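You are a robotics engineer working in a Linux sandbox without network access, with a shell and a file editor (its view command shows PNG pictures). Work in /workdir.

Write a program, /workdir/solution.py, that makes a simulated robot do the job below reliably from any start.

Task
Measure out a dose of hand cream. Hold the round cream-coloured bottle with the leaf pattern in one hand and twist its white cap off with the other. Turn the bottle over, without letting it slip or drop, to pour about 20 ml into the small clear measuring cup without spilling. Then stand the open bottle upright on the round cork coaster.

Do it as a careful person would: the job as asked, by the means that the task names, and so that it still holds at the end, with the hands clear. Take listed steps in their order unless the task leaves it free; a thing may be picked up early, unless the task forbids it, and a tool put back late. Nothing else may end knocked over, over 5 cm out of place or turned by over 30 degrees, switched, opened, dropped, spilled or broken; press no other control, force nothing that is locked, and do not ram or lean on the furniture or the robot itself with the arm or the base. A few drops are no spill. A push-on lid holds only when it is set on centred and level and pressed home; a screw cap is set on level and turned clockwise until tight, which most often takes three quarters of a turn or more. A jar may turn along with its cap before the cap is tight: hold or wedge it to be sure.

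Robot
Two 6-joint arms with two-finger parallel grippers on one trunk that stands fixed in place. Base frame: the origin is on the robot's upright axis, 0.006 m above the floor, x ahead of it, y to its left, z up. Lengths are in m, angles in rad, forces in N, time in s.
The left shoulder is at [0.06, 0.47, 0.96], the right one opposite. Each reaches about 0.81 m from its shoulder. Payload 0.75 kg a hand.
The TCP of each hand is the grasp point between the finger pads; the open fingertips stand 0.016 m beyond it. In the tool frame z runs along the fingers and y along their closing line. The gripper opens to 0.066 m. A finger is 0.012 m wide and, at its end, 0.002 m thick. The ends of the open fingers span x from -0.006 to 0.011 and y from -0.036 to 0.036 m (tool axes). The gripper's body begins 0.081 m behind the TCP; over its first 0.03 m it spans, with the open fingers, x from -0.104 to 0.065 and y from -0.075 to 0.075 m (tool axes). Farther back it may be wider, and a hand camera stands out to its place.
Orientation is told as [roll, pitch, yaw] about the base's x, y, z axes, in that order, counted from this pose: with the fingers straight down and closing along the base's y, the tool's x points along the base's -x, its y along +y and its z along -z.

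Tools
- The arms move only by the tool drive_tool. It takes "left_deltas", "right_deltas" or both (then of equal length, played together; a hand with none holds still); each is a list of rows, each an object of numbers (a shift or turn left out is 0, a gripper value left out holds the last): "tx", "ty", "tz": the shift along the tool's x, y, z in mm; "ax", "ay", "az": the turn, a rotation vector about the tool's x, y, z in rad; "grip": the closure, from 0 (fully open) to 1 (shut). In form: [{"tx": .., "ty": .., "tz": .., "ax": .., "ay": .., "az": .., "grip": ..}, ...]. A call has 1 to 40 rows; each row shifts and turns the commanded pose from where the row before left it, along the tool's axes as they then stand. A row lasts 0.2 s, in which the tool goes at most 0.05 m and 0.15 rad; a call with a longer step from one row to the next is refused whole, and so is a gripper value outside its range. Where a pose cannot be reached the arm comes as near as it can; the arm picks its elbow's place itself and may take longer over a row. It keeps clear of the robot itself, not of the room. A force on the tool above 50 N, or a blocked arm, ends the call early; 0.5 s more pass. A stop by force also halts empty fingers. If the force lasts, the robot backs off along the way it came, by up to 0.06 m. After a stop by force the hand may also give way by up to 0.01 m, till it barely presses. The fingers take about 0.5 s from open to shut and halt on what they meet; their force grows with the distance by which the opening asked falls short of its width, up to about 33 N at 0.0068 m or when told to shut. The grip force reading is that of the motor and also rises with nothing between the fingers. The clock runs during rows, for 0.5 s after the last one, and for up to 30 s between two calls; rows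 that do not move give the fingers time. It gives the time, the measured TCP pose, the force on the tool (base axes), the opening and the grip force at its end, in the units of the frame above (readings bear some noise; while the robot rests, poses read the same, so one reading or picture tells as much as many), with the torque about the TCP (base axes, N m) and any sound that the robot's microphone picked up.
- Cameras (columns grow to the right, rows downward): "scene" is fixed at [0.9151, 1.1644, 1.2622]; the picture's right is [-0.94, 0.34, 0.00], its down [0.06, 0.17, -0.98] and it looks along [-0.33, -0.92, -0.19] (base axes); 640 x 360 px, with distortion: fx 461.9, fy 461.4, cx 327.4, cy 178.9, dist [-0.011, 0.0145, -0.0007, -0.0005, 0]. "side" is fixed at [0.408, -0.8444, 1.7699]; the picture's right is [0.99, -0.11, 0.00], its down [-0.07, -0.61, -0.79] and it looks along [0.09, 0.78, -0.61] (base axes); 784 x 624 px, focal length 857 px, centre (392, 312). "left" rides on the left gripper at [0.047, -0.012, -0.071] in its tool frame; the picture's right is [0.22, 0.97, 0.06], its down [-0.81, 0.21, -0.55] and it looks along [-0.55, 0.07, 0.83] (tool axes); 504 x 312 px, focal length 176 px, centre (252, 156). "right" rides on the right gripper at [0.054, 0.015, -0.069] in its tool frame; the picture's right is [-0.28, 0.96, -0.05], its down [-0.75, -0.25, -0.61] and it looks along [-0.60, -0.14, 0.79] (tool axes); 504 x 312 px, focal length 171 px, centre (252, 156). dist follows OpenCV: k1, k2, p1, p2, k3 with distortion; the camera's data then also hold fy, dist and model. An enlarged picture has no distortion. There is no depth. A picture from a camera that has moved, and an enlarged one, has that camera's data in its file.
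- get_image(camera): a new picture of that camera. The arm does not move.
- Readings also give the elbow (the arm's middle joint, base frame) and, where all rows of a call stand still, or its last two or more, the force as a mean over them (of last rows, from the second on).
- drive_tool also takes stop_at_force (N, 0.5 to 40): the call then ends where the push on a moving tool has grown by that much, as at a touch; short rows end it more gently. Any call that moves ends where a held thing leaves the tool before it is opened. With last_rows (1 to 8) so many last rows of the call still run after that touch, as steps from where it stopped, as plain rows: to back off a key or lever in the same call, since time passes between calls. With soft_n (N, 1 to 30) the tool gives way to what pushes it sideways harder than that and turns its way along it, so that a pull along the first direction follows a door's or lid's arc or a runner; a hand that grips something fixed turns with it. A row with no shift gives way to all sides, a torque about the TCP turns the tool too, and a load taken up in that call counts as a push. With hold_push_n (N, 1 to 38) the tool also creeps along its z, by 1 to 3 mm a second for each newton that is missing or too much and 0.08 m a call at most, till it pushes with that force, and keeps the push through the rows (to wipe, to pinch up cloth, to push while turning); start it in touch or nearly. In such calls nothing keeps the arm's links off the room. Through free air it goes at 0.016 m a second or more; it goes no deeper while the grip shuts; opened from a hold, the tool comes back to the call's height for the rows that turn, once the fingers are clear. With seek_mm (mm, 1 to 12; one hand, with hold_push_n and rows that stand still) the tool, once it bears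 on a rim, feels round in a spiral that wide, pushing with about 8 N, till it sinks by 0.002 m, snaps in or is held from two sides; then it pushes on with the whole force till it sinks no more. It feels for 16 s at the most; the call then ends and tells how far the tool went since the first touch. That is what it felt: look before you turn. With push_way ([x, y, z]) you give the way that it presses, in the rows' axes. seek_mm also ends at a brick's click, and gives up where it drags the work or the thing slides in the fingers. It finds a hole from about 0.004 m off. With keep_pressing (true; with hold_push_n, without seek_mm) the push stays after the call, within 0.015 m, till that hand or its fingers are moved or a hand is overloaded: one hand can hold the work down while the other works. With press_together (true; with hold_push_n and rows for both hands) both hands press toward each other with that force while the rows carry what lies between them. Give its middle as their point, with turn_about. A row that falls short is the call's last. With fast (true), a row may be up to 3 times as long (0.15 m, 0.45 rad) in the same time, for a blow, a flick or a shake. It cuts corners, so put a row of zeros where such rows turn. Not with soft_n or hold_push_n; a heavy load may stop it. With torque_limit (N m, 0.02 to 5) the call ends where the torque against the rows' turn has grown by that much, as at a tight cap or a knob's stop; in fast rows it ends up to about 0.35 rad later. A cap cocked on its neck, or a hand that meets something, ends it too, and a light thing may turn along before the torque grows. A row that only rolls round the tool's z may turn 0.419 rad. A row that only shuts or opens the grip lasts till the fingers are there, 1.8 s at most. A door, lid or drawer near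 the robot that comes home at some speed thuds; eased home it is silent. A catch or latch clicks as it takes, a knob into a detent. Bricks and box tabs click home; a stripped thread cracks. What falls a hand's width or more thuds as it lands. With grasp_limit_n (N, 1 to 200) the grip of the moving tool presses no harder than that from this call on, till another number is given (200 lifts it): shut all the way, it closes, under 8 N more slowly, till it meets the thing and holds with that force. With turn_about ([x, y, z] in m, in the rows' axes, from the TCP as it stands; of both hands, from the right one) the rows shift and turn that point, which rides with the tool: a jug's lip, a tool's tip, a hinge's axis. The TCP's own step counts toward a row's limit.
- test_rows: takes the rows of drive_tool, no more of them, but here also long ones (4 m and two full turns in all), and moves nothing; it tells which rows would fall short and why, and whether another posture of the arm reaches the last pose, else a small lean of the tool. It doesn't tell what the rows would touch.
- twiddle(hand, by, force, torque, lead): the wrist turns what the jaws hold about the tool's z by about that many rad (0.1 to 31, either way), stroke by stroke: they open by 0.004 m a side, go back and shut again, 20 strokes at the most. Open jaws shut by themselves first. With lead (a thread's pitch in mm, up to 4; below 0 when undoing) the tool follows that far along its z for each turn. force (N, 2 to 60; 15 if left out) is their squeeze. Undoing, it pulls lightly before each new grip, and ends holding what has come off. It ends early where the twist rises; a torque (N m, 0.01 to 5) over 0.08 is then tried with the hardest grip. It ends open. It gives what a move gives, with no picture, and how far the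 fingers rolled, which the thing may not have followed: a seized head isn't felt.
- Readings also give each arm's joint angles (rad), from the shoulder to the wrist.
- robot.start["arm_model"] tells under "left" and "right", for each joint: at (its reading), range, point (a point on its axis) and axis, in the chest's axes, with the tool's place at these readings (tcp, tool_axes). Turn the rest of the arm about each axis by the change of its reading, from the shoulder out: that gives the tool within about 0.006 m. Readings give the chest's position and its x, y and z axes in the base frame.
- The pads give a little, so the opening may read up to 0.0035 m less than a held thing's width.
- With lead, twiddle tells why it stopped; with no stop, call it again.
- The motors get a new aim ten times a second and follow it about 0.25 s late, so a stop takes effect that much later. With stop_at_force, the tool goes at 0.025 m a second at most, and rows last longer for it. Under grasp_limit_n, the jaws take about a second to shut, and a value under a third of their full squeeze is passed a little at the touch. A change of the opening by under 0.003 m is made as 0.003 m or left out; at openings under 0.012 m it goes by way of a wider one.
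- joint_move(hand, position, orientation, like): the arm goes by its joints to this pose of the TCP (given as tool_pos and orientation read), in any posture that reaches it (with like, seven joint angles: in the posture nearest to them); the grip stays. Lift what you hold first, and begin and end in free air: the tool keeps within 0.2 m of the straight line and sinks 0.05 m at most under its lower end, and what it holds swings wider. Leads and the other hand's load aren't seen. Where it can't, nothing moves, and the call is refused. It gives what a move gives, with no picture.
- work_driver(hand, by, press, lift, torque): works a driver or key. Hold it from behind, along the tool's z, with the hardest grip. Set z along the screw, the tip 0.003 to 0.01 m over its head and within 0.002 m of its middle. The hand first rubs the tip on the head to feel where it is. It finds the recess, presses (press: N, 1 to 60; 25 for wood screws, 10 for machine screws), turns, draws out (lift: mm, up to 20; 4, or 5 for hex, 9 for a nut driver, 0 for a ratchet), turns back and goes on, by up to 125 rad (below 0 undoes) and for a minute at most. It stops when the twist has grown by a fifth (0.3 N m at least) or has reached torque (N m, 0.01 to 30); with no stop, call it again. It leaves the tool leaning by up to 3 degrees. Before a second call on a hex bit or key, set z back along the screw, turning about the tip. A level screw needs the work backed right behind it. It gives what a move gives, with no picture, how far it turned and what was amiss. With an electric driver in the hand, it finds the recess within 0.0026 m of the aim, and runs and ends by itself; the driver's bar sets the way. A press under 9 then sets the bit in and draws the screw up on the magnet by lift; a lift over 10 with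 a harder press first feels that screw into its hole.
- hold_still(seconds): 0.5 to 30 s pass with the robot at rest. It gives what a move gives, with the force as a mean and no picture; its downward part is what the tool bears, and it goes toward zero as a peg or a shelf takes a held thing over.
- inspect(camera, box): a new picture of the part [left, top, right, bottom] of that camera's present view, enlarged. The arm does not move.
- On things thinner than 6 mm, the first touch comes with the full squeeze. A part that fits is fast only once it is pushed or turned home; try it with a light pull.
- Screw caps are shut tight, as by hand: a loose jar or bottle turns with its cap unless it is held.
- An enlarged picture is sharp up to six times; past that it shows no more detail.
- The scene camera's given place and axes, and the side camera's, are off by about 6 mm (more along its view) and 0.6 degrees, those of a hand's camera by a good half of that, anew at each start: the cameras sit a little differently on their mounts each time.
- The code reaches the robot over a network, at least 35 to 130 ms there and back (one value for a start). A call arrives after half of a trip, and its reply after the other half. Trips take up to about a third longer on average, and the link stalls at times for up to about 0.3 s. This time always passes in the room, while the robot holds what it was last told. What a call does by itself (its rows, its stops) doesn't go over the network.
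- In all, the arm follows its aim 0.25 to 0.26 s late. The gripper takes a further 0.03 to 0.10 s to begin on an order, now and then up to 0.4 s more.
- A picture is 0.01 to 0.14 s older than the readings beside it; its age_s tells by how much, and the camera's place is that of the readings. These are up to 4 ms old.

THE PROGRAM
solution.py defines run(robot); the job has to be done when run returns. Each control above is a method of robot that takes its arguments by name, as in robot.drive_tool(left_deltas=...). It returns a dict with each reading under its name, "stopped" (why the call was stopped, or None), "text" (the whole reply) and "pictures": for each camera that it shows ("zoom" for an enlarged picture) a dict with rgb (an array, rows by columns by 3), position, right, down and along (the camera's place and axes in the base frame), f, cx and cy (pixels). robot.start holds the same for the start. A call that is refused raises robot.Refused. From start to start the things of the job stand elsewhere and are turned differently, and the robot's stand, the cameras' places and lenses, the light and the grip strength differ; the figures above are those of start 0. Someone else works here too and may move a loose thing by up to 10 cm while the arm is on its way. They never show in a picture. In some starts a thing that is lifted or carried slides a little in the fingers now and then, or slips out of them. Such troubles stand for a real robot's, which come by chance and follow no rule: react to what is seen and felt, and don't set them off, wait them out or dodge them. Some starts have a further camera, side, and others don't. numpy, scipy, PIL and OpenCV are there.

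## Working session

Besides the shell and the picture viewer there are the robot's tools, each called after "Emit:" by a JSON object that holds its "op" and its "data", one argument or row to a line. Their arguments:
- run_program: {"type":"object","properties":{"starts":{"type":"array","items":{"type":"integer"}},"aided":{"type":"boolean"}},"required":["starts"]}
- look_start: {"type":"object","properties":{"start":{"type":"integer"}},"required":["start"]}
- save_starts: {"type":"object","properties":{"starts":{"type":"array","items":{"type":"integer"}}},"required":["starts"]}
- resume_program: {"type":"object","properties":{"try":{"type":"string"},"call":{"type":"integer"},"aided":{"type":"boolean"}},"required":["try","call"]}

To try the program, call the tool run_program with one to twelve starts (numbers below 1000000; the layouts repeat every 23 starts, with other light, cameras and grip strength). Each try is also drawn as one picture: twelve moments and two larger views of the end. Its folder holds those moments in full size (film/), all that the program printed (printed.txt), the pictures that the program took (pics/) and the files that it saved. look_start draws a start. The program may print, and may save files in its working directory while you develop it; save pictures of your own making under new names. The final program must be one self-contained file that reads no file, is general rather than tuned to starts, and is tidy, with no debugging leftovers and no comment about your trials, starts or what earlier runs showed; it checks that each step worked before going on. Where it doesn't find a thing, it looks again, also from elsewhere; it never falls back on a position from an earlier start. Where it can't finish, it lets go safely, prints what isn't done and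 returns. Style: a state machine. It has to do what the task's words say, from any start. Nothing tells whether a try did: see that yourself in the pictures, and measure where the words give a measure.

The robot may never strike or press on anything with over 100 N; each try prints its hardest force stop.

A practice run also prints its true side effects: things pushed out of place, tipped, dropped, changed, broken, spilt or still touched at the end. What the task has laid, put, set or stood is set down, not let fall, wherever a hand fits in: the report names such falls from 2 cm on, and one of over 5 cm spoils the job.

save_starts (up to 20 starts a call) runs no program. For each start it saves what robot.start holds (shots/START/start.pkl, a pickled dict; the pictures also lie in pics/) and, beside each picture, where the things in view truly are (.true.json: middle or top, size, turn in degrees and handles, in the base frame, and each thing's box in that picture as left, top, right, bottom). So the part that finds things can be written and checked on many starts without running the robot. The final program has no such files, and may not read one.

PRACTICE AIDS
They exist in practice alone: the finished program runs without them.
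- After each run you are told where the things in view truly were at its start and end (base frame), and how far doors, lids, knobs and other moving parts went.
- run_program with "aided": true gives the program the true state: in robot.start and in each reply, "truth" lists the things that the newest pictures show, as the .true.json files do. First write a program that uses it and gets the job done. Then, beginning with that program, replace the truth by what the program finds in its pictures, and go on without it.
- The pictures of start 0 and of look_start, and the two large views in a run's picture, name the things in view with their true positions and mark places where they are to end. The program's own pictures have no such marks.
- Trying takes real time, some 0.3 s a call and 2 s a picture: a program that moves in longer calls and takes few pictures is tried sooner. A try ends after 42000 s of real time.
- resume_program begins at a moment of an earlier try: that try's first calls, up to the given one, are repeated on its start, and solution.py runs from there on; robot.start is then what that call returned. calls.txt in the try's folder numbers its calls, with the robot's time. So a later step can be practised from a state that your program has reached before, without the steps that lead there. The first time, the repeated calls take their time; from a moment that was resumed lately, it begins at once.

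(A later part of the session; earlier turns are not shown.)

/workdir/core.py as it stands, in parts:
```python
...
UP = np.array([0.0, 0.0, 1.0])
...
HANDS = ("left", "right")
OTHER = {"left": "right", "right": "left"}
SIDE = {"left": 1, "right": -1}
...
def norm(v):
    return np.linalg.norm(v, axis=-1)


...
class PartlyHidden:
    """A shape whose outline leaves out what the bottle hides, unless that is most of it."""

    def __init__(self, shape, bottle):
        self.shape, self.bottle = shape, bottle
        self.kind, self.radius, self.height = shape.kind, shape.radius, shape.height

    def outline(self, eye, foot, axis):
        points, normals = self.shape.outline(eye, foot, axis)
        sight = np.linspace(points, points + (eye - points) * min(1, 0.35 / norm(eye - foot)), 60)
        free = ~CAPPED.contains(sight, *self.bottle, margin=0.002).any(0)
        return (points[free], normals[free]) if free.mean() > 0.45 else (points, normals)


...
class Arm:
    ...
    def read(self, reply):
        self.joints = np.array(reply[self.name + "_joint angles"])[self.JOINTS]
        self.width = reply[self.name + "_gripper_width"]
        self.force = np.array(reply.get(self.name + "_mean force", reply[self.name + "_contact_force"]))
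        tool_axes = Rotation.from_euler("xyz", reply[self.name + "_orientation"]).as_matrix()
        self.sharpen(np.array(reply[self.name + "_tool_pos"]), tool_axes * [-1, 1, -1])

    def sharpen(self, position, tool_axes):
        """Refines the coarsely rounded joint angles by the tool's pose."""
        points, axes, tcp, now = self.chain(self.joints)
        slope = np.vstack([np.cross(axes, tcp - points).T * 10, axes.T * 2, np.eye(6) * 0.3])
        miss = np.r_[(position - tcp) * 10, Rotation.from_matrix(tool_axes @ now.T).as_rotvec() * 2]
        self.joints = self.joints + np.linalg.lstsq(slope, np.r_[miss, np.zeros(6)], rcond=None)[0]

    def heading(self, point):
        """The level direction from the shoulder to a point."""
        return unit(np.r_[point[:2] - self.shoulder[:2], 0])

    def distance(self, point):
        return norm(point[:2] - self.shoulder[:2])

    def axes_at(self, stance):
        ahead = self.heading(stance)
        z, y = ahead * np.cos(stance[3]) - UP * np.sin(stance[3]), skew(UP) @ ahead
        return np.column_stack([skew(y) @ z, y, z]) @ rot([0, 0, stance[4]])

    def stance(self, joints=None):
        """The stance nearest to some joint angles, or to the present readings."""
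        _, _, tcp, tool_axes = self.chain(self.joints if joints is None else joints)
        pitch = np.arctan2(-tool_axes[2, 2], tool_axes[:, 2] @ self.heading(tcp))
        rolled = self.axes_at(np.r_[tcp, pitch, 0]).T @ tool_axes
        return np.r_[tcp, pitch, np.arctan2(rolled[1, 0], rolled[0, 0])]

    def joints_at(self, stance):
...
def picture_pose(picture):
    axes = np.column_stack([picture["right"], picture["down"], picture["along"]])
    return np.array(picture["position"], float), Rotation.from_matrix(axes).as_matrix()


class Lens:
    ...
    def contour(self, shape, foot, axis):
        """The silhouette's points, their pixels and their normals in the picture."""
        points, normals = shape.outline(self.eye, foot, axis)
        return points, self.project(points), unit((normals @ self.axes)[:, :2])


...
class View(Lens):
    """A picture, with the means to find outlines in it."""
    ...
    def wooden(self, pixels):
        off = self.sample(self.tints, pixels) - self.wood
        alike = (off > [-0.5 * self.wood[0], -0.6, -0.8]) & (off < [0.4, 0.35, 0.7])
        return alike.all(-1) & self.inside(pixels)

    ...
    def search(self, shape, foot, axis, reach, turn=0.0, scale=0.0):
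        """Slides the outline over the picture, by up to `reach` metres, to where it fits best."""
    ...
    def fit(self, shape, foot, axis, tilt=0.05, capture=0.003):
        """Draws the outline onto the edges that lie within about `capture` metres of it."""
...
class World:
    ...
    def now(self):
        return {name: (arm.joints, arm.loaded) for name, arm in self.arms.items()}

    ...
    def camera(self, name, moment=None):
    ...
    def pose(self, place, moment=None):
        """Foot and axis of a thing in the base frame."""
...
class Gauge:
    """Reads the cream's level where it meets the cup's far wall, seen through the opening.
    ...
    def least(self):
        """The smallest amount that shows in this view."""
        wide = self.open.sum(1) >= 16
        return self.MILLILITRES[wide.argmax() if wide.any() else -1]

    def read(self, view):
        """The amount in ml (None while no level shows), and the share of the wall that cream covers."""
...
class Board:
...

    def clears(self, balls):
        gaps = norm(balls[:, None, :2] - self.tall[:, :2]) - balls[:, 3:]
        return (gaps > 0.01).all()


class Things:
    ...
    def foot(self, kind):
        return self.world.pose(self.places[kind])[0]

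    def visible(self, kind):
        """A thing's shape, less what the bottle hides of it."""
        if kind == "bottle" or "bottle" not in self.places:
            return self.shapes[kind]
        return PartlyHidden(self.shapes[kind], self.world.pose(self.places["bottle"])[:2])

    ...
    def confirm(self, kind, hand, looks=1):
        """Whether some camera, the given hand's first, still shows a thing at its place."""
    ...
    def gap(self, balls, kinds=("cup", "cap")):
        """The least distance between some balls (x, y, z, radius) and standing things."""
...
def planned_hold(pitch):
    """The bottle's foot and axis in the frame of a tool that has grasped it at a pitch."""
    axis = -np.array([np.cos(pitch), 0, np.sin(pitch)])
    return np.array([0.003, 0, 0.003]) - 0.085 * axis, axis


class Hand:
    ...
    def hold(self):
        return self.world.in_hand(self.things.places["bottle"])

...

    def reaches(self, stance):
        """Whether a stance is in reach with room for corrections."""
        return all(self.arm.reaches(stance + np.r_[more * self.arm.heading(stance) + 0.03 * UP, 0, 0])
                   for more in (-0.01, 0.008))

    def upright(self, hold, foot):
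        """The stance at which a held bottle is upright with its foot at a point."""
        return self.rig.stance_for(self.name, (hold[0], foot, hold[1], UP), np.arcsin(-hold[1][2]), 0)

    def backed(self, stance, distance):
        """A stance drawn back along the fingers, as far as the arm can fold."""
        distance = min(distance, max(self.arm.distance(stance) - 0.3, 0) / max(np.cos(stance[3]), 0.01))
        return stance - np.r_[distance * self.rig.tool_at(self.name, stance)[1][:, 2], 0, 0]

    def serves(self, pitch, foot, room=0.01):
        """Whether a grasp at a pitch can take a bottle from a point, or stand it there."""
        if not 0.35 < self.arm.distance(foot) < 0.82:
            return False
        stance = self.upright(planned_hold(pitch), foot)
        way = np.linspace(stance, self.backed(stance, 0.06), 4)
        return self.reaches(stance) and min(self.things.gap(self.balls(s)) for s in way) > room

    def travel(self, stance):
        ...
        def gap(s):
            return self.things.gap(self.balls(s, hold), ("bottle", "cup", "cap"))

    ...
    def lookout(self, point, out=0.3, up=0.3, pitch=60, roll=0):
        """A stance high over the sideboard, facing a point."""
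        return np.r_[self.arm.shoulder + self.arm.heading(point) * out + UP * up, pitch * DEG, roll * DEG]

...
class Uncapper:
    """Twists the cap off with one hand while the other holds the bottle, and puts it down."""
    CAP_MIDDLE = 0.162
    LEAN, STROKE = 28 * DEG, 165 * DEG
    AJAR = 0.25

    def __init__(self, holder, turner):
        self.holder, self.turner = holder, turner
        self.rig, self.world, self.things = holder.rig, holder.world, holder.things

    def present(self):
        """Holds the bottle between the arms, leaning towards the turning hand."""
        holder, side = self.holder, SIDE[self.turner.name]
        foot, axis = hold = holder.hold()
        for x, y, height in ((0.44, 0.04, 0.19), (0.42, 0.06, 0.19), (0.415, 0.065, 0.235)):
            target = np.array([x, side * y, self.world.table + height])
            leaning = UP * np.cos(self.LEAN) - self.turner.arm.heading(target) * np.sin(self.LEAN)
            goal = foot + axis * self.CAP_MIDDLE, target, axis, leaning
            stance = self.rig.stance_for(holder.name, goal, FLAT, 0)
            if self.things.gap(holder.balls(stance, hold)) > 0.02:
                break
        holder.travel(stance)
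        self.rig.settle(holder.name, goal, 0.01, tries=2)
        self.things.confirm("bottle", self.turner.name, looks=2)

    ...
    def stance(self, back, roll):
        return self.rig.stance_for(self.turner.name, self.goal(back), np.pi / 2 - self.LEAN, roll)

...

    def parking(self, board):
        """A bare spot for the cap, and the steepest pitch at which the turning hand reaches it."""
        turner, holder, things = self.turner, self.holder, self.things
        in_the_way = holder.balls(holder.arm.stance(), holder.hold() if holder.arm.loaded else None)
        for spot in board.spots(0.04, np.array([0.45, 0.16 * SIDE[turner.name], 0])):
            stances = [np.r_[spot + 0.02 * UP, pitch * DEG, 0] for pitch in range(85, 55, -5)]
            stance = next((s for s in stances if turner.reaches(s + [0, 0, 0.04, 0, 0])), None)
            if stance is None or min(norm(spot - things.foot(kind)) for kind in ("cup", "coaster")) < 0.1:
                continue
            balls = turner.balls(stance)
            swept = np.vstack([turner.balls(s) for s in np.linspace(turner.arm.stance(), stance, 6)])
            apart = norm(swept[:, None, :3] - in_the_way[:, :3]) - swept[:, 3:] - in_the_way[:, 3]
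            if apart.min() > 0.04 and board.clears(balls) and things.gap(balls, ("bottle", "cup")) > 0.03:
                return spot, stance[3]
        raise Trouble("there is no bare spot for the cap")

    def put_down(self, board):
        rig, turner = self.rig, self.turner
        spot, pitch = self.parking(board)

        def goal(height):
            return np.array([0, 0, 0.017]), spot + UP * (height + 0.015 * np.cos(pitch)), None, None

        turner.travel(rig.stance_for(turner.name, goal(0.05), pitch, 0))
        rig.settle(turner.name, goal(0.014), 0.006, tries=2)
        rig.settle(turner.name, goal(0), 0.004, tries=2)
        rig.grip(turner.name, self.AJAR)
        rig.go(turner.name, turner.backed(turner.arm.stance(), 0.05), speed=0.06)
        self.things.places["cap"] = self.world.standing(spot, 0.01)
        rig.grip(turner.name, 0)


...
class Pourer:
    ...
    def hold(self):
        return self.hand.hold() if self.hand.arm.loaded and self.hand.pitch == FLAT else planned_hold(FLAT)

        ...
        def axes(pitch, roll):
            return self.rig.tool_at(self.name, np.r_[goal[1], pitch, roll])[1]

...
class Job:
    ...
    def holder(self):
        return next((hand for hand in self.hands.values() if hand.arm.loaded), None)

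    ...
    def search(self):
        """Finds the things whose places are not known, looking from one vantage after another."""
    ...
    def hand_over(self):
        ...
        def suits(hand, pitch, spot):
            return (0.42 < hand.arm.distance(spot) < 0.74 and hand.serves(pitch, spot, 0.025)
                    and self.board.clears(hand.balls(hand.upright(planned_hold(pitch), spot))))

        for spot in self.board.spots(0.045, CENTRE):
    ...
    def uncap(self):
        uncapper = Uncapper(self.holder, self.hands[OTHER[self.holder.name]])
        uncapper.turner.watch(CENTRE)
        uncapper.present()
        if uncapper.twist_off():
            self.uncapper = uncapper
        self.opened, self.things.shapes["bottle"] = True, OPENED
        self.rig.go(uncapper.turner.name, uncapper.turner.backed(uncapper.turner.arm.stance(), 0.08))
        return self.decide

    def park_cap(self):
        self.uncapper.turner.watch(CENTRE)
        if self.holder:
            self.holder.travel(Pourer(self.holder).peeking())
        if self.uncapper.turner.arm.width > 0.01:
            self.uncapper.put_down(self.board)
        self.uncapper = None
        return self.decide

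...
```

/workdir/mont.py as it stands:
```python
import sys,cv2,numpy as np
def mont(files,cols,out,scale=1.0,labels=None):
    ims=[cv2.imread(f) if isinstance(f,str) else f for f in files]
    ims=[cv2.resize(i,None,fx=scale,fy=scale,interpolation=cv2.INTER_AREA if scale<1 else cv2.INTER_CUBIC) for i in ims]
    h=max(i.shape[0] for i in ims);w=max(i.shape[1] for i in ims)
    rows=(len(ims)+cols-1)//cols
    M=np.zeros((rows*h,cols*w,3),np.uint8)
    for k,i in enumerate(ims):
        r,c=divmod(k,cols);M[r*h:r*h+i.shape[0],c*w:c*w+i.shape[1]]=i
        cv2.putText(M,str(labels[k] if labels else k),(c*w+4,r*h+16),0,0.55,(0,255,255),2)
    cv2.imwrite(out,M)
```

View /workdir/v/a.png

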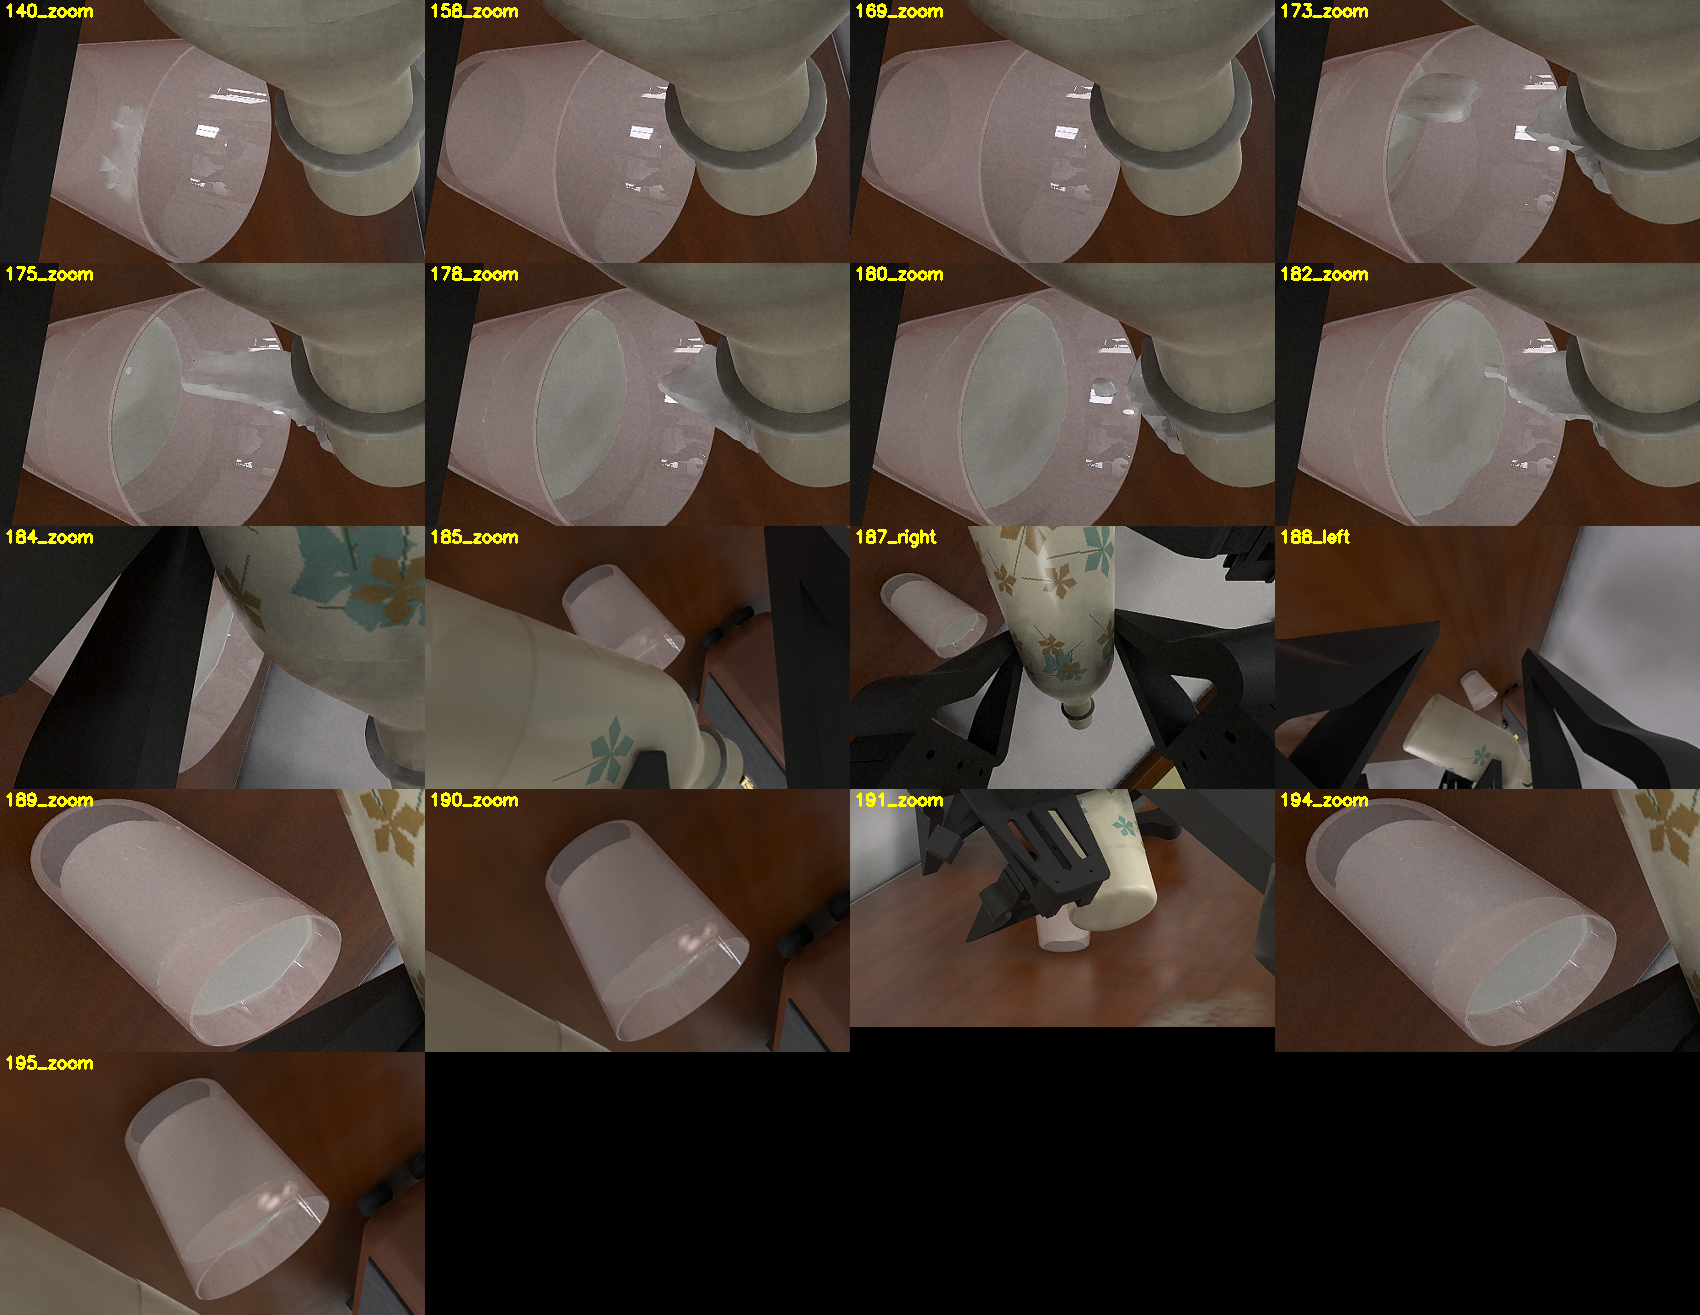

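```bash
cd /workdir; cat > replay.py <<'E'
import pickle,json,glob,cv2,numpy as np,core,time
from core import *
np.set_printoptions(precision=3,suppress=True,linewidth=200)
def load(run,ck):
    job,n=pickle.load(open(glob.glob(f'runs/{run}/ck{ck}_*.pkl')[0],'rb'));return job
def view(job,run,n,cam):
    f=glob.glob(f'runs/{run}/pics/{n:03d}_*.json')[0];p=json.load(open(f));p['rgb']=cv2.imread(f[:-4]+'png')[...,::-1]
    rig=job.rig
    if cam in HANDS:
        (eye,axes),(m,ma)=picture_pose(p),rig.world.mounts[cam];arm=rig.arms[cam]
        tcp,ta=eye-axes@ma.T@m,axes@ma.T
        pitch=np.arctan2(-ta[2,2],ta[:,2]@arm.heading(tcp));r=arm.axes_at(np.r_[tcp,pitch,0]).T@ta
        arm.joints=arm.joints_at(np.r_[tcp,pitch,np.arctan2(r[1,0],r[0,0])])
        for _ in range(30):arm.sharpen(tcp,ta)
    return View(p,*rig.world.camera(cam)[:2],cam,rig.world.now())
def draw(m):
    im=m.view.rgb[...,::-1].copy()
    for u in m.view.contour(m.shape,m.foot,m.axis)[1]: cv2.circle(im,tuple(np.round(u*8).astype(int)),9,(0,255,0),-1,cv2.LINE_AA,3)
    return im
E
cat runs/017_start13/pics/130_zoom.json; cat > t19.py <<'E'
from replay import *
from mont import mont
ims=[]
for run,ck,ns,cam in (('017_start13',115,(130,148),'right'),('017_start6',119,(135,157),'left'),('017_start2',115,None,'right'),('017_start9',119,None,'left')):
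    job=load(run,ck)
    if ns is None:
        fs=[int(f.split('/')[-1][:3]) for f in sorted(glob.glob(f'runs/{run}/pics/*.png'))];fs=[f for f in fs if f>110];ns=(fs[9],)
    for n in ns:
        v=view(job,run,n,cam);cup=job.things.foot('cup');sh=job.things.visible('cup');t=time.process_time()
        s=v.search(sh,cup,UP,.008);t1=time.process_time();m=v.fit(sh,*s,.01);t2=time.process_time()
        g=Gauge(v,m.foot,job.rig.world.pose(job.things.places['bottle'])[:2]);r=g.read(v);t3=time.process_time()
        print(run,n,m.share,m.seen,(m.foot-cup)@v.axes*1e3,g.least(),r,np.diff([t,t1,t2,t3]));ims.append(draw(m))
mont(ims,3,'v/a.png')
E
python3 t19.py
```

```text
{"position": [0.4683, -0.1417, 1.0379], "right": [0.4813, -0.0941, 0.8715], "down": [-0.1177, -0.9922, -0.042], "along": [0.8686, -0.0823, -0.4886], "f": 821.7, "cx": 517.9, "cy": -220.8, "age_s": 0.036}017_start13 130 0.3974358974358974 0.34444444444444444 [-0.184 -1.558 -1.127] 11.125099173656558 (None, np.float64(0.015010507355148604)) [0.004 0.011 0.007]
017_start13 148 0.4146341463414634 0.3617021276595745 [-0.078 -1.101 -0.741] 10.618434702864313 (None, np.float64(0.012143611404435059)) [0.004 0.011 0.006]
017_start6 135 0.37037037037037035 0.3191489361702128 [-1.182 -0.157 -1.588] 11.379882597436785 (None, np.float64(0.005013927576601671)) [0.004 0.011 0.006]
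017_start6 157 0.4025974025974026 0.34444444444444444 [-1.099 -0.411 -1.746] 11.635635936996099 (None, np.float64(0.005117399157134257)) [0.004 0.011 0.006]
017_start2 133 0.3013698630136986 0.25287356321839083 [ 0.249 -0.773 -1.191] 13.190627393679785 (None, np.float64(0.001742767514813524)) [0.004 0.01  0.006]
017_start9 135 0.49333333333333335 0.4111111111111111 [-1.441  0.383 -0.927] 10.871283823013156 (None, np.float64(0.012003429551300371)) [0.004 0.011 0.006]
```

View /workdir/v/a.png

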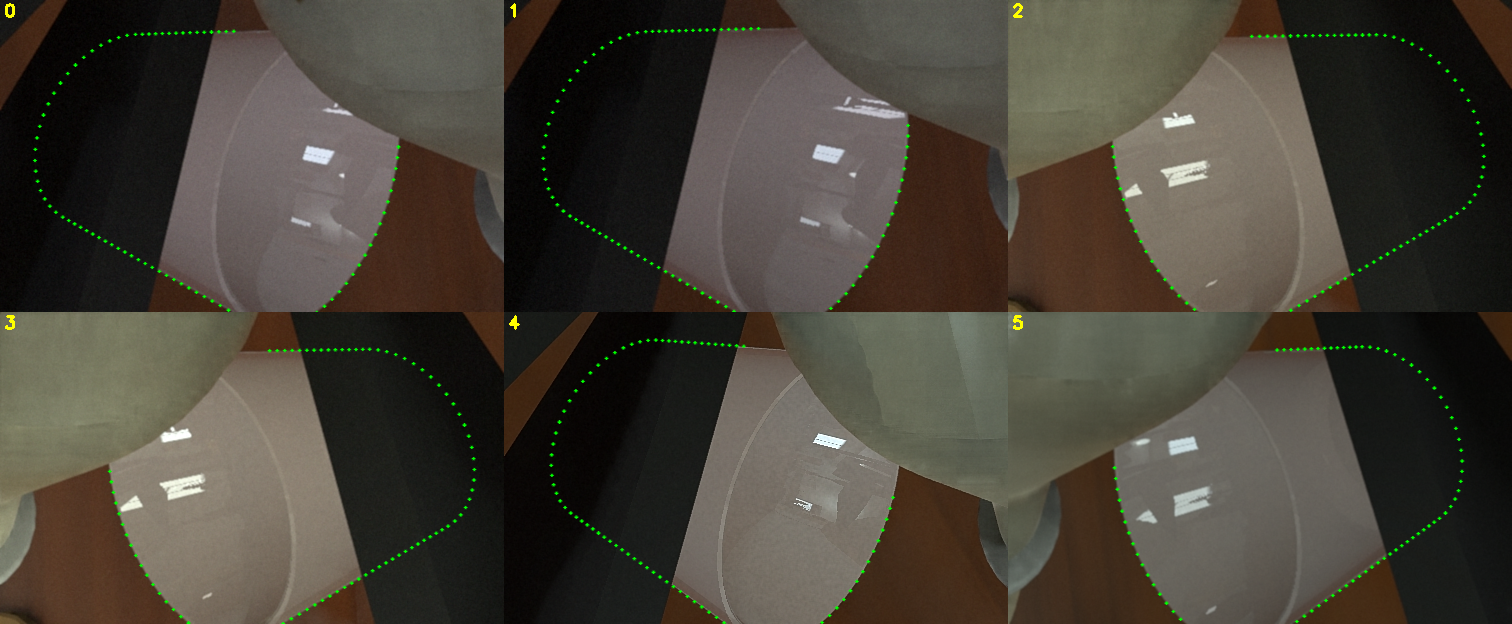

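```bash
cd /workdir; ls runs/017_start2/film; sed -n 88,101p runs/017_start2/calls.txt; python3 - <<'E'
import cv2,glob,json
from mont import mont
fs=sorted(glob.glob('runs/017_start2/film/*'))
ims=[cv2.imread(f) for f in fs[6:11]]+[cv2.imread('runs/017_start2/board.png')]
print([i.shape for i in ims])
mont([cv2.resize(i,(560,int(560*i.shape[0]/i.shape[1]))) for i in ims],3,'v/a.png')
for s in (2,16,5,22):
    for f in glob.glob(f'shots/{s}/pics/*scene.true.json'):
        d=json.load(open(f));d=d if isinstance(d,list) else d.get('things',d)
        print(s,[(t['name'],t.get('centre'),t.get('size')) for t in d if 'lantern' in t['name']])
E
```

```text
00_0s.png
01_5s.png
02_20s.png
03_37s.png
04_50s.png
05_72s.png
06_86s.png
07_106s.png
08_125s.png
09_138s.png
10_162s.png
11_179s.png
88 105.0 s drive_tool
89 106.2 s drive_tool
90 107.5 s drive_tool
91 109.1 s drive_tool
92 115.0 s drive_tool
93 120.6 s drive_tool
94 124.9 s drive_tool
95 126.8 s drive_tool
96 128.0 s drive_tool
97 129.5 s drive_tool
98 131.5 s drive_tool
99 133.0 s drive_tool
100 137.3 s drive_tool
101 138.1 s drive_tool
[(400, 640, 3), (400, 640, 3), (400, 640, 3), (400, 640, 3), (400, 640, 3), (244, 560, 3)]
2 [('rechargeable lantern', [0.484, 0.249, 0.994], [0.092, 0.092, 0.23]), ('lantern switch', [0.452, 0.211, 0.914], None)]
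16 [('rechargeable lantern', [0.449, 0.304, 0.994], [0.092, 0.092, 0.23]), ('lantern switch', [0.42, 0.264, 0.914], None)]
5 [('rechargeable lantern', [0.522, 0.377, 0.994], [0.092, 0.092, 0.23]), ('lantern switch', [0.474, 0.386, 0.914], None)]
22 []
```

View /workdir/v/a.png

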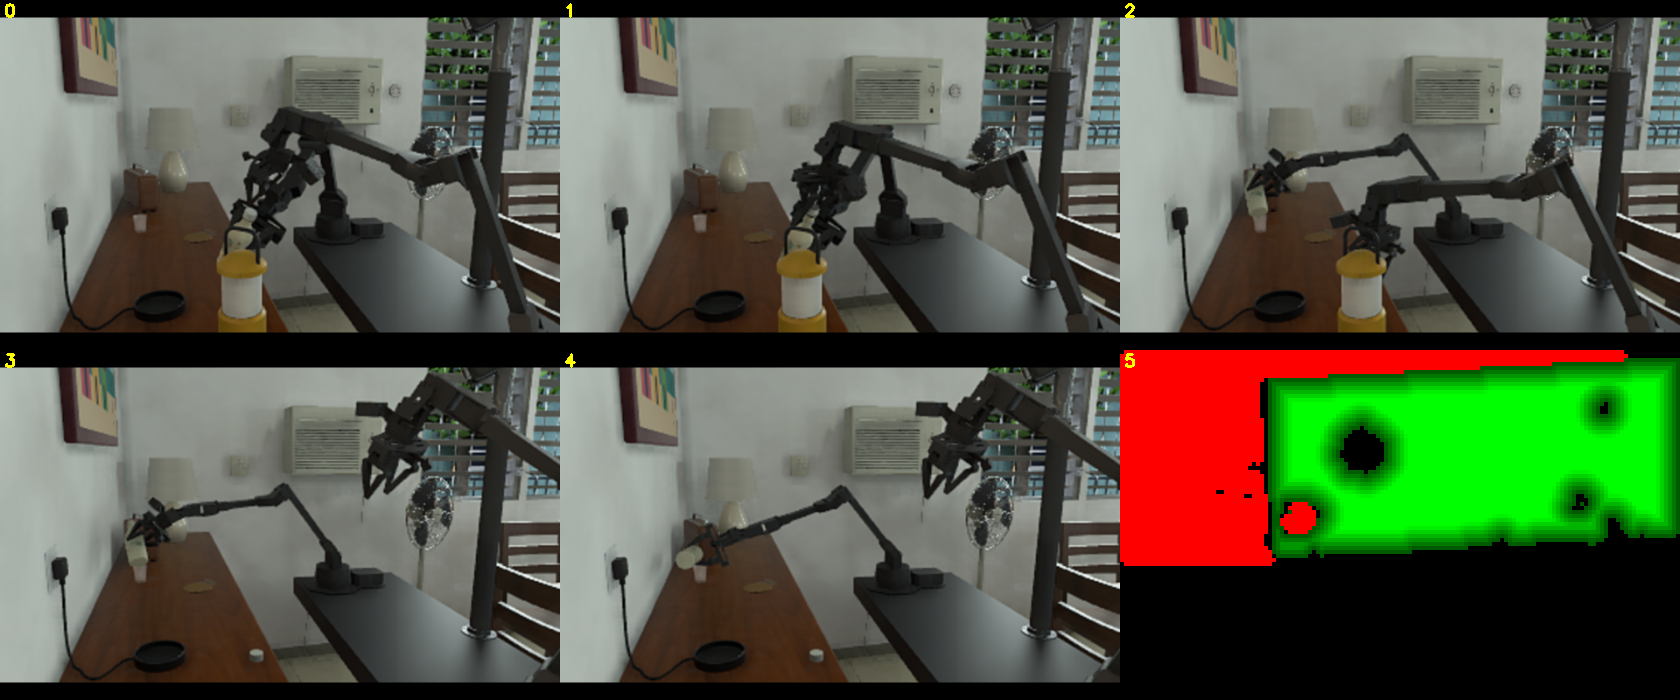

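```bash
cd /workdir; cat fake.py; python3 - <<'E'
import glob,json,os
rows=[]
for d in glob.glob('shots/*'):
    s=int(os.path.basename(d));T={}
    for f in glob.glob(d+'/pics/*.true.json'):
        x=json.load(open(f));x=x if isinstance(x,list) else x.get('things',x)
        for t in x:T[t['name']]=t
    rows.append((s%23,s,T))
names=set(n for r in rows for n in r[2]);print(names)
for l,s,T in sorted(rows,key=lambda r:r[:2]):
    if s<46 and (l<4 or s<23):print(l,s,' '.join(f"{n.split()[-1][:6]}({t['centre'][0]:.2f},{t['centre'][1]:.2f})" for n,t in sorted(T.items()) if 'centre' in t and n not in('lid','lantern switch')))
E
```

```text
"""kinematic stand-in to test planning logic"""
import sys,time,core
from top import *
np.set_printoptions(precision=3,suppress=True,linewidth=200)
class Fake:
    class Refused(Exception):pass
    def __init__(s,d):
        s.start=d;s.a={h:Arm(h,d) for h in HANDS};s.cmd={h:(a.aim[:3].copy(),a.axes_at(a.aim)) for h,a in s.a.items()};s.q={h:a.joints.copy() for h,a in s.a.items()}
        s.w={h:.066 for h in HANDS};s.t=0;s.n=0;s.min={}
    def step(s,h):
        a=s.a[h];p,R=s.cmd[h];pit=np.arctan2(-R[2,2],R[:,2]@a.heading(p));r=a.axes_at(np.r_[p,pit,0]).T@R;st=np.r_[p,pit,np.arctan2(r[1,0],r[0,0])]
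        if not a.reaches(st,-.04): print('   UNREACHABLE',s.state,h,st)
        q=a.joints_at(st);lo,hi=np.array(Arm.LAGS[int(s.job.rig.arms[h].loaded)])*DEG*1.2
        s.q[h]=np.clip(s.q[h],q+lo,q+hi)
        J=s.job;H=J.hands[h]
        if H.arm.loaded:
            for _ in range(3):
                _,_,t,R=a.chain(s.q[h]);z=(t+R@H.hold()[0])[2]-J.rig.world.table
                if z<0:s.q[h][1]+=z/a.distance(t)
        if len(J.things.places)>=3:
            B={k:J.hands[k].balls(s.a[k].stance(s.q[k]),J.hands[k].hold() if J.hands[k].arm.loaded else None) for k in HANDS}
            g={'cup':J.things.gap(B[h],['cup']),'cap':J.things.gap(B[h],['cap']),'table':np.min(B[h][2:11,2]-B[h][2:11,3])-J.rig.world.table}
            L,R=B['left'][:22],B['right'][:22];g['arms']=np.min(norm(L[:,None,:3]-R[:,:3])-L[:,3:]-R[:,3])
            if s.state=='uncap':g.pop('arms')
            for k,v in g.items():
                if v<s.min.get(k,(9,))[0]:s.min[k]=(round(float(v),3),s.state)
    def reply(s):
        s.n+=1;r={'stopped':None,'text':'','time_s':s.t}
        for h,a in s.a.items():
            _,_,t,R=a.chain(s.q[h]);r.update({h+'_joint angles':np.insert(s.q[h],2,0),h+'_gripper_width':s.w[h],h+'_contact_force':[0,0,0],h+'_tool_pos':t,h+'_orientation':Rotation.from_matrix(R*[-1,1,-1]).as_euler('xyz')})
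        return r
    def joint_move(s,hand,position,orientation,like):
        s.cmd[hand]=np.array(position),Rotation.from_euler('xyz',orientation).as_matrix()*[-1,1,-1];s.step(hand);s.t+=3;return s.reply()
    def drive_tool(s,fast=False,**k):
        for h in HANDS:
            for r in k.get(h+'_deltas',[]):
                p,R=s.cmd[h];d=np.array([r['tx'],r['ty'],r['tz']])/1e3;w=np.array([r['ax'],r['ay'],r['az']]);assert norm(d)<.05*(1+2*fast) and norm(w)<.15*(1+2*fast),(d,w)
                s.cmd[h]=p+R@d,R@rot(w);s.step(h);s.t+=.2
                if 'grip' in r:s.w[h]=.066*(1-r['grip']) if r['grip']<1 else(.028 if s.state=='uncap' else .055)
        s.t+=.6;return s.reply()
    def hold_still(s,seconds):s.t+=seconds;return s.reply()
def sim(st,jit=0):
    d,t=load(st);f=Fake(d);J=f.job=Job(f);W=J.rig.world;z=t['cork coaster']['centre'][2]-.0024;W.values[W.top]=z
    rng=np.random.default_rng(st+jit)
    while 1:
        T={k:np.r_[t[n]['centre'][:2]+rng.uniform(-.05,.05,2)*(jit>0),z] for k,n in(('bottle','hand cream bottle'),('cup','measuring cup'),('coaster','cork coaster'))}
        if min(norm(T[a]-T[b]) for a in T for b in T if a<b)>.075:break
    def find(k,v):J.things.places[k]=W.standing(T[k]);return True
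    J.things.find=find;J.things.observe=lambda c,k:True;J.rig.calibrate_fingers=lambda h:True
    class V:
        camera='scene';moment=None
        def __setattr__(s,k,v):pass
        eye=np.array([1.5,0,2])
        def project(s,p):return p
        def wooden(s,p):return (p[...,2]>z+.03)|((p[...,0]>.39)&(p[...,0]<.85)&(norm(p-[.5,0,z])>.045)&(norm(p-T['coaster'])>.046))
    J.rig.view=lambda c:V()
    t0=[None]
    def gauge(self,*a):
        f.t+=.2;J.rig.time=f.t
        if t0[0] is None and W.pose(J.things.places['bottle'])[1][2]<-.25:t0[0]=f.t
        return (True,None,0) if t0[0] is None else(True,min(20,5*(f.t-t0[0])),.2)
    core.Pourer.gauge=gauge;core.time.sleep=lambda x:0
    state=J.start;log=[];t1=time.time()
    try:
        while state and len(log)<25:
            f.state=state.__name__;state=state()
            if f.state=='pick_up':log.append(J.holder.name[0].upper()+'%.0f'%(J.holder.pitch/DEG))
            elif f.state=='hand_over':log.append('over%s'%J.things.foot('bottle')[:2].round(2))
            elif f.state=='park_cap':log.append('cap%s'%J.things.foot('cap')[:2].round(2))
            elif f.state in('pour','stand'):log.append(f.state)
    except Trouble as e:log.append('TROUBLE %s %r %s'%(f.state,e,[v[:2] for v in T.values()]))
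    print(st,*log,'t%.0f n%d'%(f.t,f.n),{k:v for k,v in f.min.items() if v[0]<.02})
if __name__=='__main__':
    for st in range(23):sim(st,int(sys.argv[1]))
{'cork coaster', 'lantern switch', 'table lamp switch', 'table lamp', 'rechargeable lantern', 'lid', 'lantern dock', 'hand cream bottle', 'ceiling fan dial', 'radio volume knob', 'measuring cup'}
0 0 coaste(0.66,0.24) bottle(0.60,-0.02) cup(0.71,-0.12)
0 23 coaste(0.66,0.24) bottle(0.60,-0.02) cup(0.71,-0.12)
1 1 coaste(0.70,0.12) bottle(0.47,-0.03) cup(0.62,-0.16)
1 24 coaste(0.70,0.12) bottle(0.47,-0.03) cup(0.62,-0.16)
2 2 coaste(0.56,-0.39) bottle(0.46,-0.48) cup(0.76,-0.51) lanter(0.48,0.25)
2 25 coaste(0.56,-0.39) bottle(0.46,-0.48) cup(0.76,-0.51) lanter(0.48,0.25)
3 3 coaste(0.74,0.14) bottle(0.53,0.13) cup(0.63,-0.15) lanter(0.57,0.64)
3 26 coaste(0.74,0.14) bottle(0.53,0.13) cup(0.63,-0.15)
4 4 coaste(0.67,0.18) bottle(0.59,-0.04) cup(0.60,-0.16)
5 5 coaste(0.60,-0.12) bottle(0.62,-0.26) cup(0.76,-0.37) lanter(0.52,0.38)
6 6 coaste(0.68,0.29) bottle(0.69,0.15) cup(0.53,0.14) switch(0.65,-0.53)
7 7 coaste(0.55,0.02) bottle(0.43,-0.04) cup(0.74,-0.20)
8 8 coaste(0.58,0.20) bottle(0.62,0.06) cup(0.59,-0.27)
9 9 coaste(0.69,0.08) bottle(0.49,0.11) cup(0.57,-0.04) lanter(0.52,0.61)
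10 10 coaste(0.52,0.12) bottle(0.61,-0.10) cup(0.58,-0.37) lanter(0.52,0.53)
11 11 coaste(0.70,0.09) bottle(0.64,-0.08) cup(0.50,-0.13)
12 12 coaste(0.58,0.27) bottle(0.50,0.00) cup(0.63,-0.03)
13 13 coaste(0.72,0.14) bottle(0.63,-0.01) cup(0.57,-0.21)
14 14 coaste(0.67,0.06) bottle(0.44,0.05) cup(0.57,-0.25)
15 15 coaste(0.60,0.06) bottle(0.48,-0.17) cup(0.65,-0.36) lanter(0.60,0.55)
16 16 coaste(0.58,-0.19) bottle(0.62,-0.41) cup(0.71,-0.36) lanter(0.45,0.30)
17 17 coaste(0.70,0.12) bottle(0.60,-0.06) cup(0.48,-0.26) lanter(0.59,0.65)
18 18 coaste(0.68,0.33) bottle(0.50,0.30) cup(0.72,0.14) lamp(0.65,-0.42) switch(0.57,-0.45)
19 19 coaste(0.68,-0.05) bottle(0.41,-0.10) cup(0.55,-0.22)
20 20 coaste(0.52,0.10) bottle(0.67,-0.09) cup(0.59,-0.11) switch(0.59,-0.79)
21 21 coaste(0.71,0.16) bottle(0.57,0.00) cup(0.72,-0.17)
22 22 coaste(0.56,0.06) bottle(0.53,-0.06) cup(0.66,-0.10)
```

```bash
cd /workdir; python3 - <<'E'
import re
def sub(f,a,b):
    s=open(f).read();assert s.count(a)==1,(f,a,s.count(a));open(f,'w').write(s.replace(a,b))
sub('src/a_geometry.py','''    """A shape whose outline leaves out what the bottle hides, unless that is most of it."""

    def __init__(self, shape, bottle):
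        self.shape, self.bottle = shape, bottle
''','''    """A shape's outline from a height up, less what the bottle hides, unless that is most of it."""

    def __init__(self, shape, bottle, lowest=-1.0):
        self.shape, self.bottle, self.lowest = shape, bottle, lowest
''')
sub('src/a_geometry.py','''        return (points[free], normals[free]) if free.mean() > 0.45 else (points, normals)
''','''        kept = (free | (free.mean() < 0.45)) & ((points - foot) @ axis > self.lowest)
        return points[kept], normals[kept]
''')
sub('src/g_scene.py','''    def clears(self, balls):
        gaps = norm(balls[:, None, :2] - self.tall[:, :2]) - balls[:, 3:]
        return (gaps > 0.01).all()
''','''    def clears(self, balls):
        """Whether some balls (x, y, z, radius) keep well away from whatever may be tall."""
        balls = balls[balls[:, 2] - balls[:, 3] < self.cells[0, 0, 2] + 0.26]
        return (norm(balls[:, None, :2] - self.tall[:, :2]) - balls[:, 3:] > 0.04).all()
''')
sub('src/h_hands.py','''    def reaches(self, stance):
''','''    def swept(self, start, end):
        """Balls that fill the gripper's straight way between two stances."""
        return np.vstack([self.balls(stance) for stance in np.linspace(start, end, 12)])

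    def reaches(self, stance):
''')
sub('src/h_hands.py','''        way = np.linspace(stance, self.backed(stance, 0.06), 4)
        return self.reaches(stance) and min(self.things.gap(self.balls(s)) for s in way) > room
''','''        return self.reaches(stance) and self.things.gap(self.swept(stance, self.backed(stance, 0.06))) > room
''')
sub('src/i_cap.py','''    def __init__(self, holder, turner):
        self.holder, self.turner = holder, turner
''','''    # Where the hands may meet: ahead, towards the turning hand's side, and over the sideboard.
    MEETINGS = ((0.44, 0.04, 0.19), (0.42, 0.06, 0.19), (0.4, 0.02, 0.19), (0.415, 0.065, 0.235),
                (0.37, 0.02, 0.235))

    def __init__(self, holder, turner, board):
        self.holder, self.turner, self.board = holder, turner, board
''')
sub('src/i_cap.py','''    AJAR = 0.25

''','''    AJAR = 0.25
''')
sub('src/i_cap.py','''        holder, side = self.holder, SIDE[self.turner.name]
        foot, axis = hold = holder.hold()
        for x, y, height in ((0.44, 0.04, 0.19), (0.42, 0.06, 0.19), (0.415, 0.065, 0.235)):
            target = np.array([x, side * y, self.world.table + height])
            leaning = UP * np.cos(self.LEAN) - self.turner.arm.heading(target) * np.sin(self.LEAN)
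''','''        holder, turner = self.holder, self.turner
        foot, axis = hold = holder.hold()
        for x, y, height in self.MEETINGS:
            target = np.array([x, SIDE[turner.name] * y, self.world.table + height])
            leaning = UP * np.cos(self.LEAN) - turner.arm.heading(target) * np.sin(self.LEAN)
''')
sub('src/i_cap.py','''            if self.things.gap(holder.balls(stance, hold)) > 0.02:
''','''            twist = turner.swept(*(np.r_[target, np.pi / 2 - self.LEAN, roll] for roll in (-np.pi, np.pi)))
            if self.things.gap(holder.balls(stance, hold)) > 0.02 and self.board.clears(twist):
''')
sub('src/i_cap.py','self.things.confirm("bottle", self.turner.name, looks=2)','self.things.confirm("bottle", turner.name, looks=2)')
sub('src/i_cap.py','def parking(self, board):','def parking(self):')
sub('src/i_cap.py','turner, holder, things = self.turner, self.holder, self.things','turner, holder, things, board = self.turner, self.holder, self.things, self.board')
sub('src/i_cap.py','''            balls = turner.balls(stance)
            swept = np.vstack([turner.balls(s) for s in np.linspace(turner.arm.stance(), stance, 6)])
''','''            swept = turner.swept(turner.arm.stance(), stance)
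''')
sub('src/i_cap.py','board.clears(balls) and things.gap(balls, ("bottle", "cup")) > 0.03','board.clears(swept) and things.gap(swept, ("bottle", "cup")) > 0.03')
sub('src/i_cap.py','def put_down(self, board):','def put_down(self):')
sub('src/i_cap.py','self.parking(board)','self.parking()')
sub('src/k_job.py','Uncapper(self.holder, self.hands[OTHER[self.holder.name]])','Uncapper(self.holder, self.hands[OTHER[self.holder.name]], self.board)')
sub('src/k_job.py','put_down(self.board)','put_down()')
sub('src/k_job.py','''            return (0.42 < hand.arm.distance(spot) < 0.74 and hand.serves(pitch, spot, 0.025)
                    and self.board.clears(hand.balls(hand.upright(planned_hold(pitch), spot))))
''','''            return (0.42 < hand.arm.distance(spot) < 0.74 and hand.serves(pitch, spot, 0.025)
                    and self.board.clears(hand.swept(hand.lookout(spot), hand.upright(planned_hold(pitch), spot))))
''')
sub('fake.py','''def wooden(s,p):return (p[...,2]>z+.03)|((p[...,0]>.39)&(p[...,0]<.85)&(norm(p-[.5,0,z])>.045)&(norm(p-T['coaster'])>.046))''','''def wooden(s,p):return ((p[...,2]>z+.03)|((p[...,0]>.39)&(p[...,0]<.85)&(norm(p-[.5,LY-.6,z])>.045)&(norm(p-[.64,LY-.16,z])>.06)&(norm(p-T['coaster'])>.046)))&(norm(p[...,:2]-[LX,LY])>.046)&(p[...,1]<LY+.08)''')
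sub('fake.py','''    def find(k,v)''','''    LX,LY=t['rechargeable lantern']['centre'][:2] if 'rechargeable lantern' in t else (.5,.6)
    def find(k,v)''')
E
cat src/[a-k]_*.py > core.py; time python3 fake.py 0
```

```text
The cup holds 20.0 ml.
0 R8 cap[0.44 0.16] pour over[0.6 0. ] L8 stand t171 n77 {}
The cup holds 20.0 ml.
1 R8 cap[0.44 0.16] pour over[ 0.46 -0.04] L8 stand t169 n77 {}
The cup holds 20.0 ml.
2 R8 cap[0.42 0.06] pour stand t150 n62 {}
The cup holds 20.0 ml.
3 R8 cap[0.44 0.16] pour over[ 0.54 -0.04] L8 stand t172 n77 {}
The cup holds 20.0 ml.
4 R8 cap[0.44 0.16] pour over[0.6 0. ] L8 stand t170 n77 {}
The cup holds 20.0 ml.
5 R8 cap[0.44 0.16] pour stand t144 n61 {}
The cup holds 20.0 ml.
6 L8 cap[ 0.44 -0.16] pour stand t148 n65 {}
The cup holds 20.0 ml.
7 R8 cap[0.44 0.16] pour stand t140 n61 {}
The cup holds 20.0 ml.
8 R8 cap[0.44 0.16] pour over[0.6 0. ] L8 stand t172 n78 {}
The cup holds 20.0 ml.
9 L8 cap[ 0.46 -0.26] pour stand t141 n63 {}
The cup holds 20.0 ml.
10 R8 cap[0.44 0.18] pour stand t146 n62 {}
The cup holds 20.0 ml.
11 R28 over[0.6 0. ] L8 cap[ 0.48 -0.3 ] pour stand t172 n79 {'cup': (0.017, 'hand_over')}
The cup holds 20.0 ml.
12 L8 cap[ 0.42 -0.22] pour stand t140 n62 {}
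The cup holds 20.0 ml.
13 R8 cap[0.44 0.16] pour over[0.6 0. ] L8 stand t172 n77 {}
The cup holds 20.0 ml.
14 R8 cap[0.44 0.16] pour over[ 0.6  -0.02] L8 stand t170 n77 {}
The cup holds 20.0 ml.
15 R8 cap[0.44 0.16] pour stand t144 n62 {}
The cup holds 20.0 ml.
16 R8 cap[0.42 0.1 ] pour stand t146 n62 {}
The cup holds 20.0 ml.
17 R8 cap[0.44 0.16] pour over[ 0.54 -0.04] L8 stand t171 n77 {}
The cup holds 20.0 ml.
18 L8 cap[ 0.44 -0.16] pour stand t146 n65 {}
The cup holds 20.0 ml.
19 R8 cap[0.44 0.16] pour stand t143 n63 {'cup': (0.01, 'stand')}
The cup holds 20.0 ml.
20 R28 over[ 0.48 -0.1 ] R8 cap[0.44 0.18] pour stand t172 n79 {}
The cup holds 20.0 ml.
21 R8 cap[0.44 0.16] pour over[0.58 0.  ] L8 stand t171 n77 {}
The cup holds 20.0 ml.
22 R8 cap[0.44 0.16] pour stand t139 n61 {}
real	0m28.843s
user	0m28.161s
sys	0m0.276s
```

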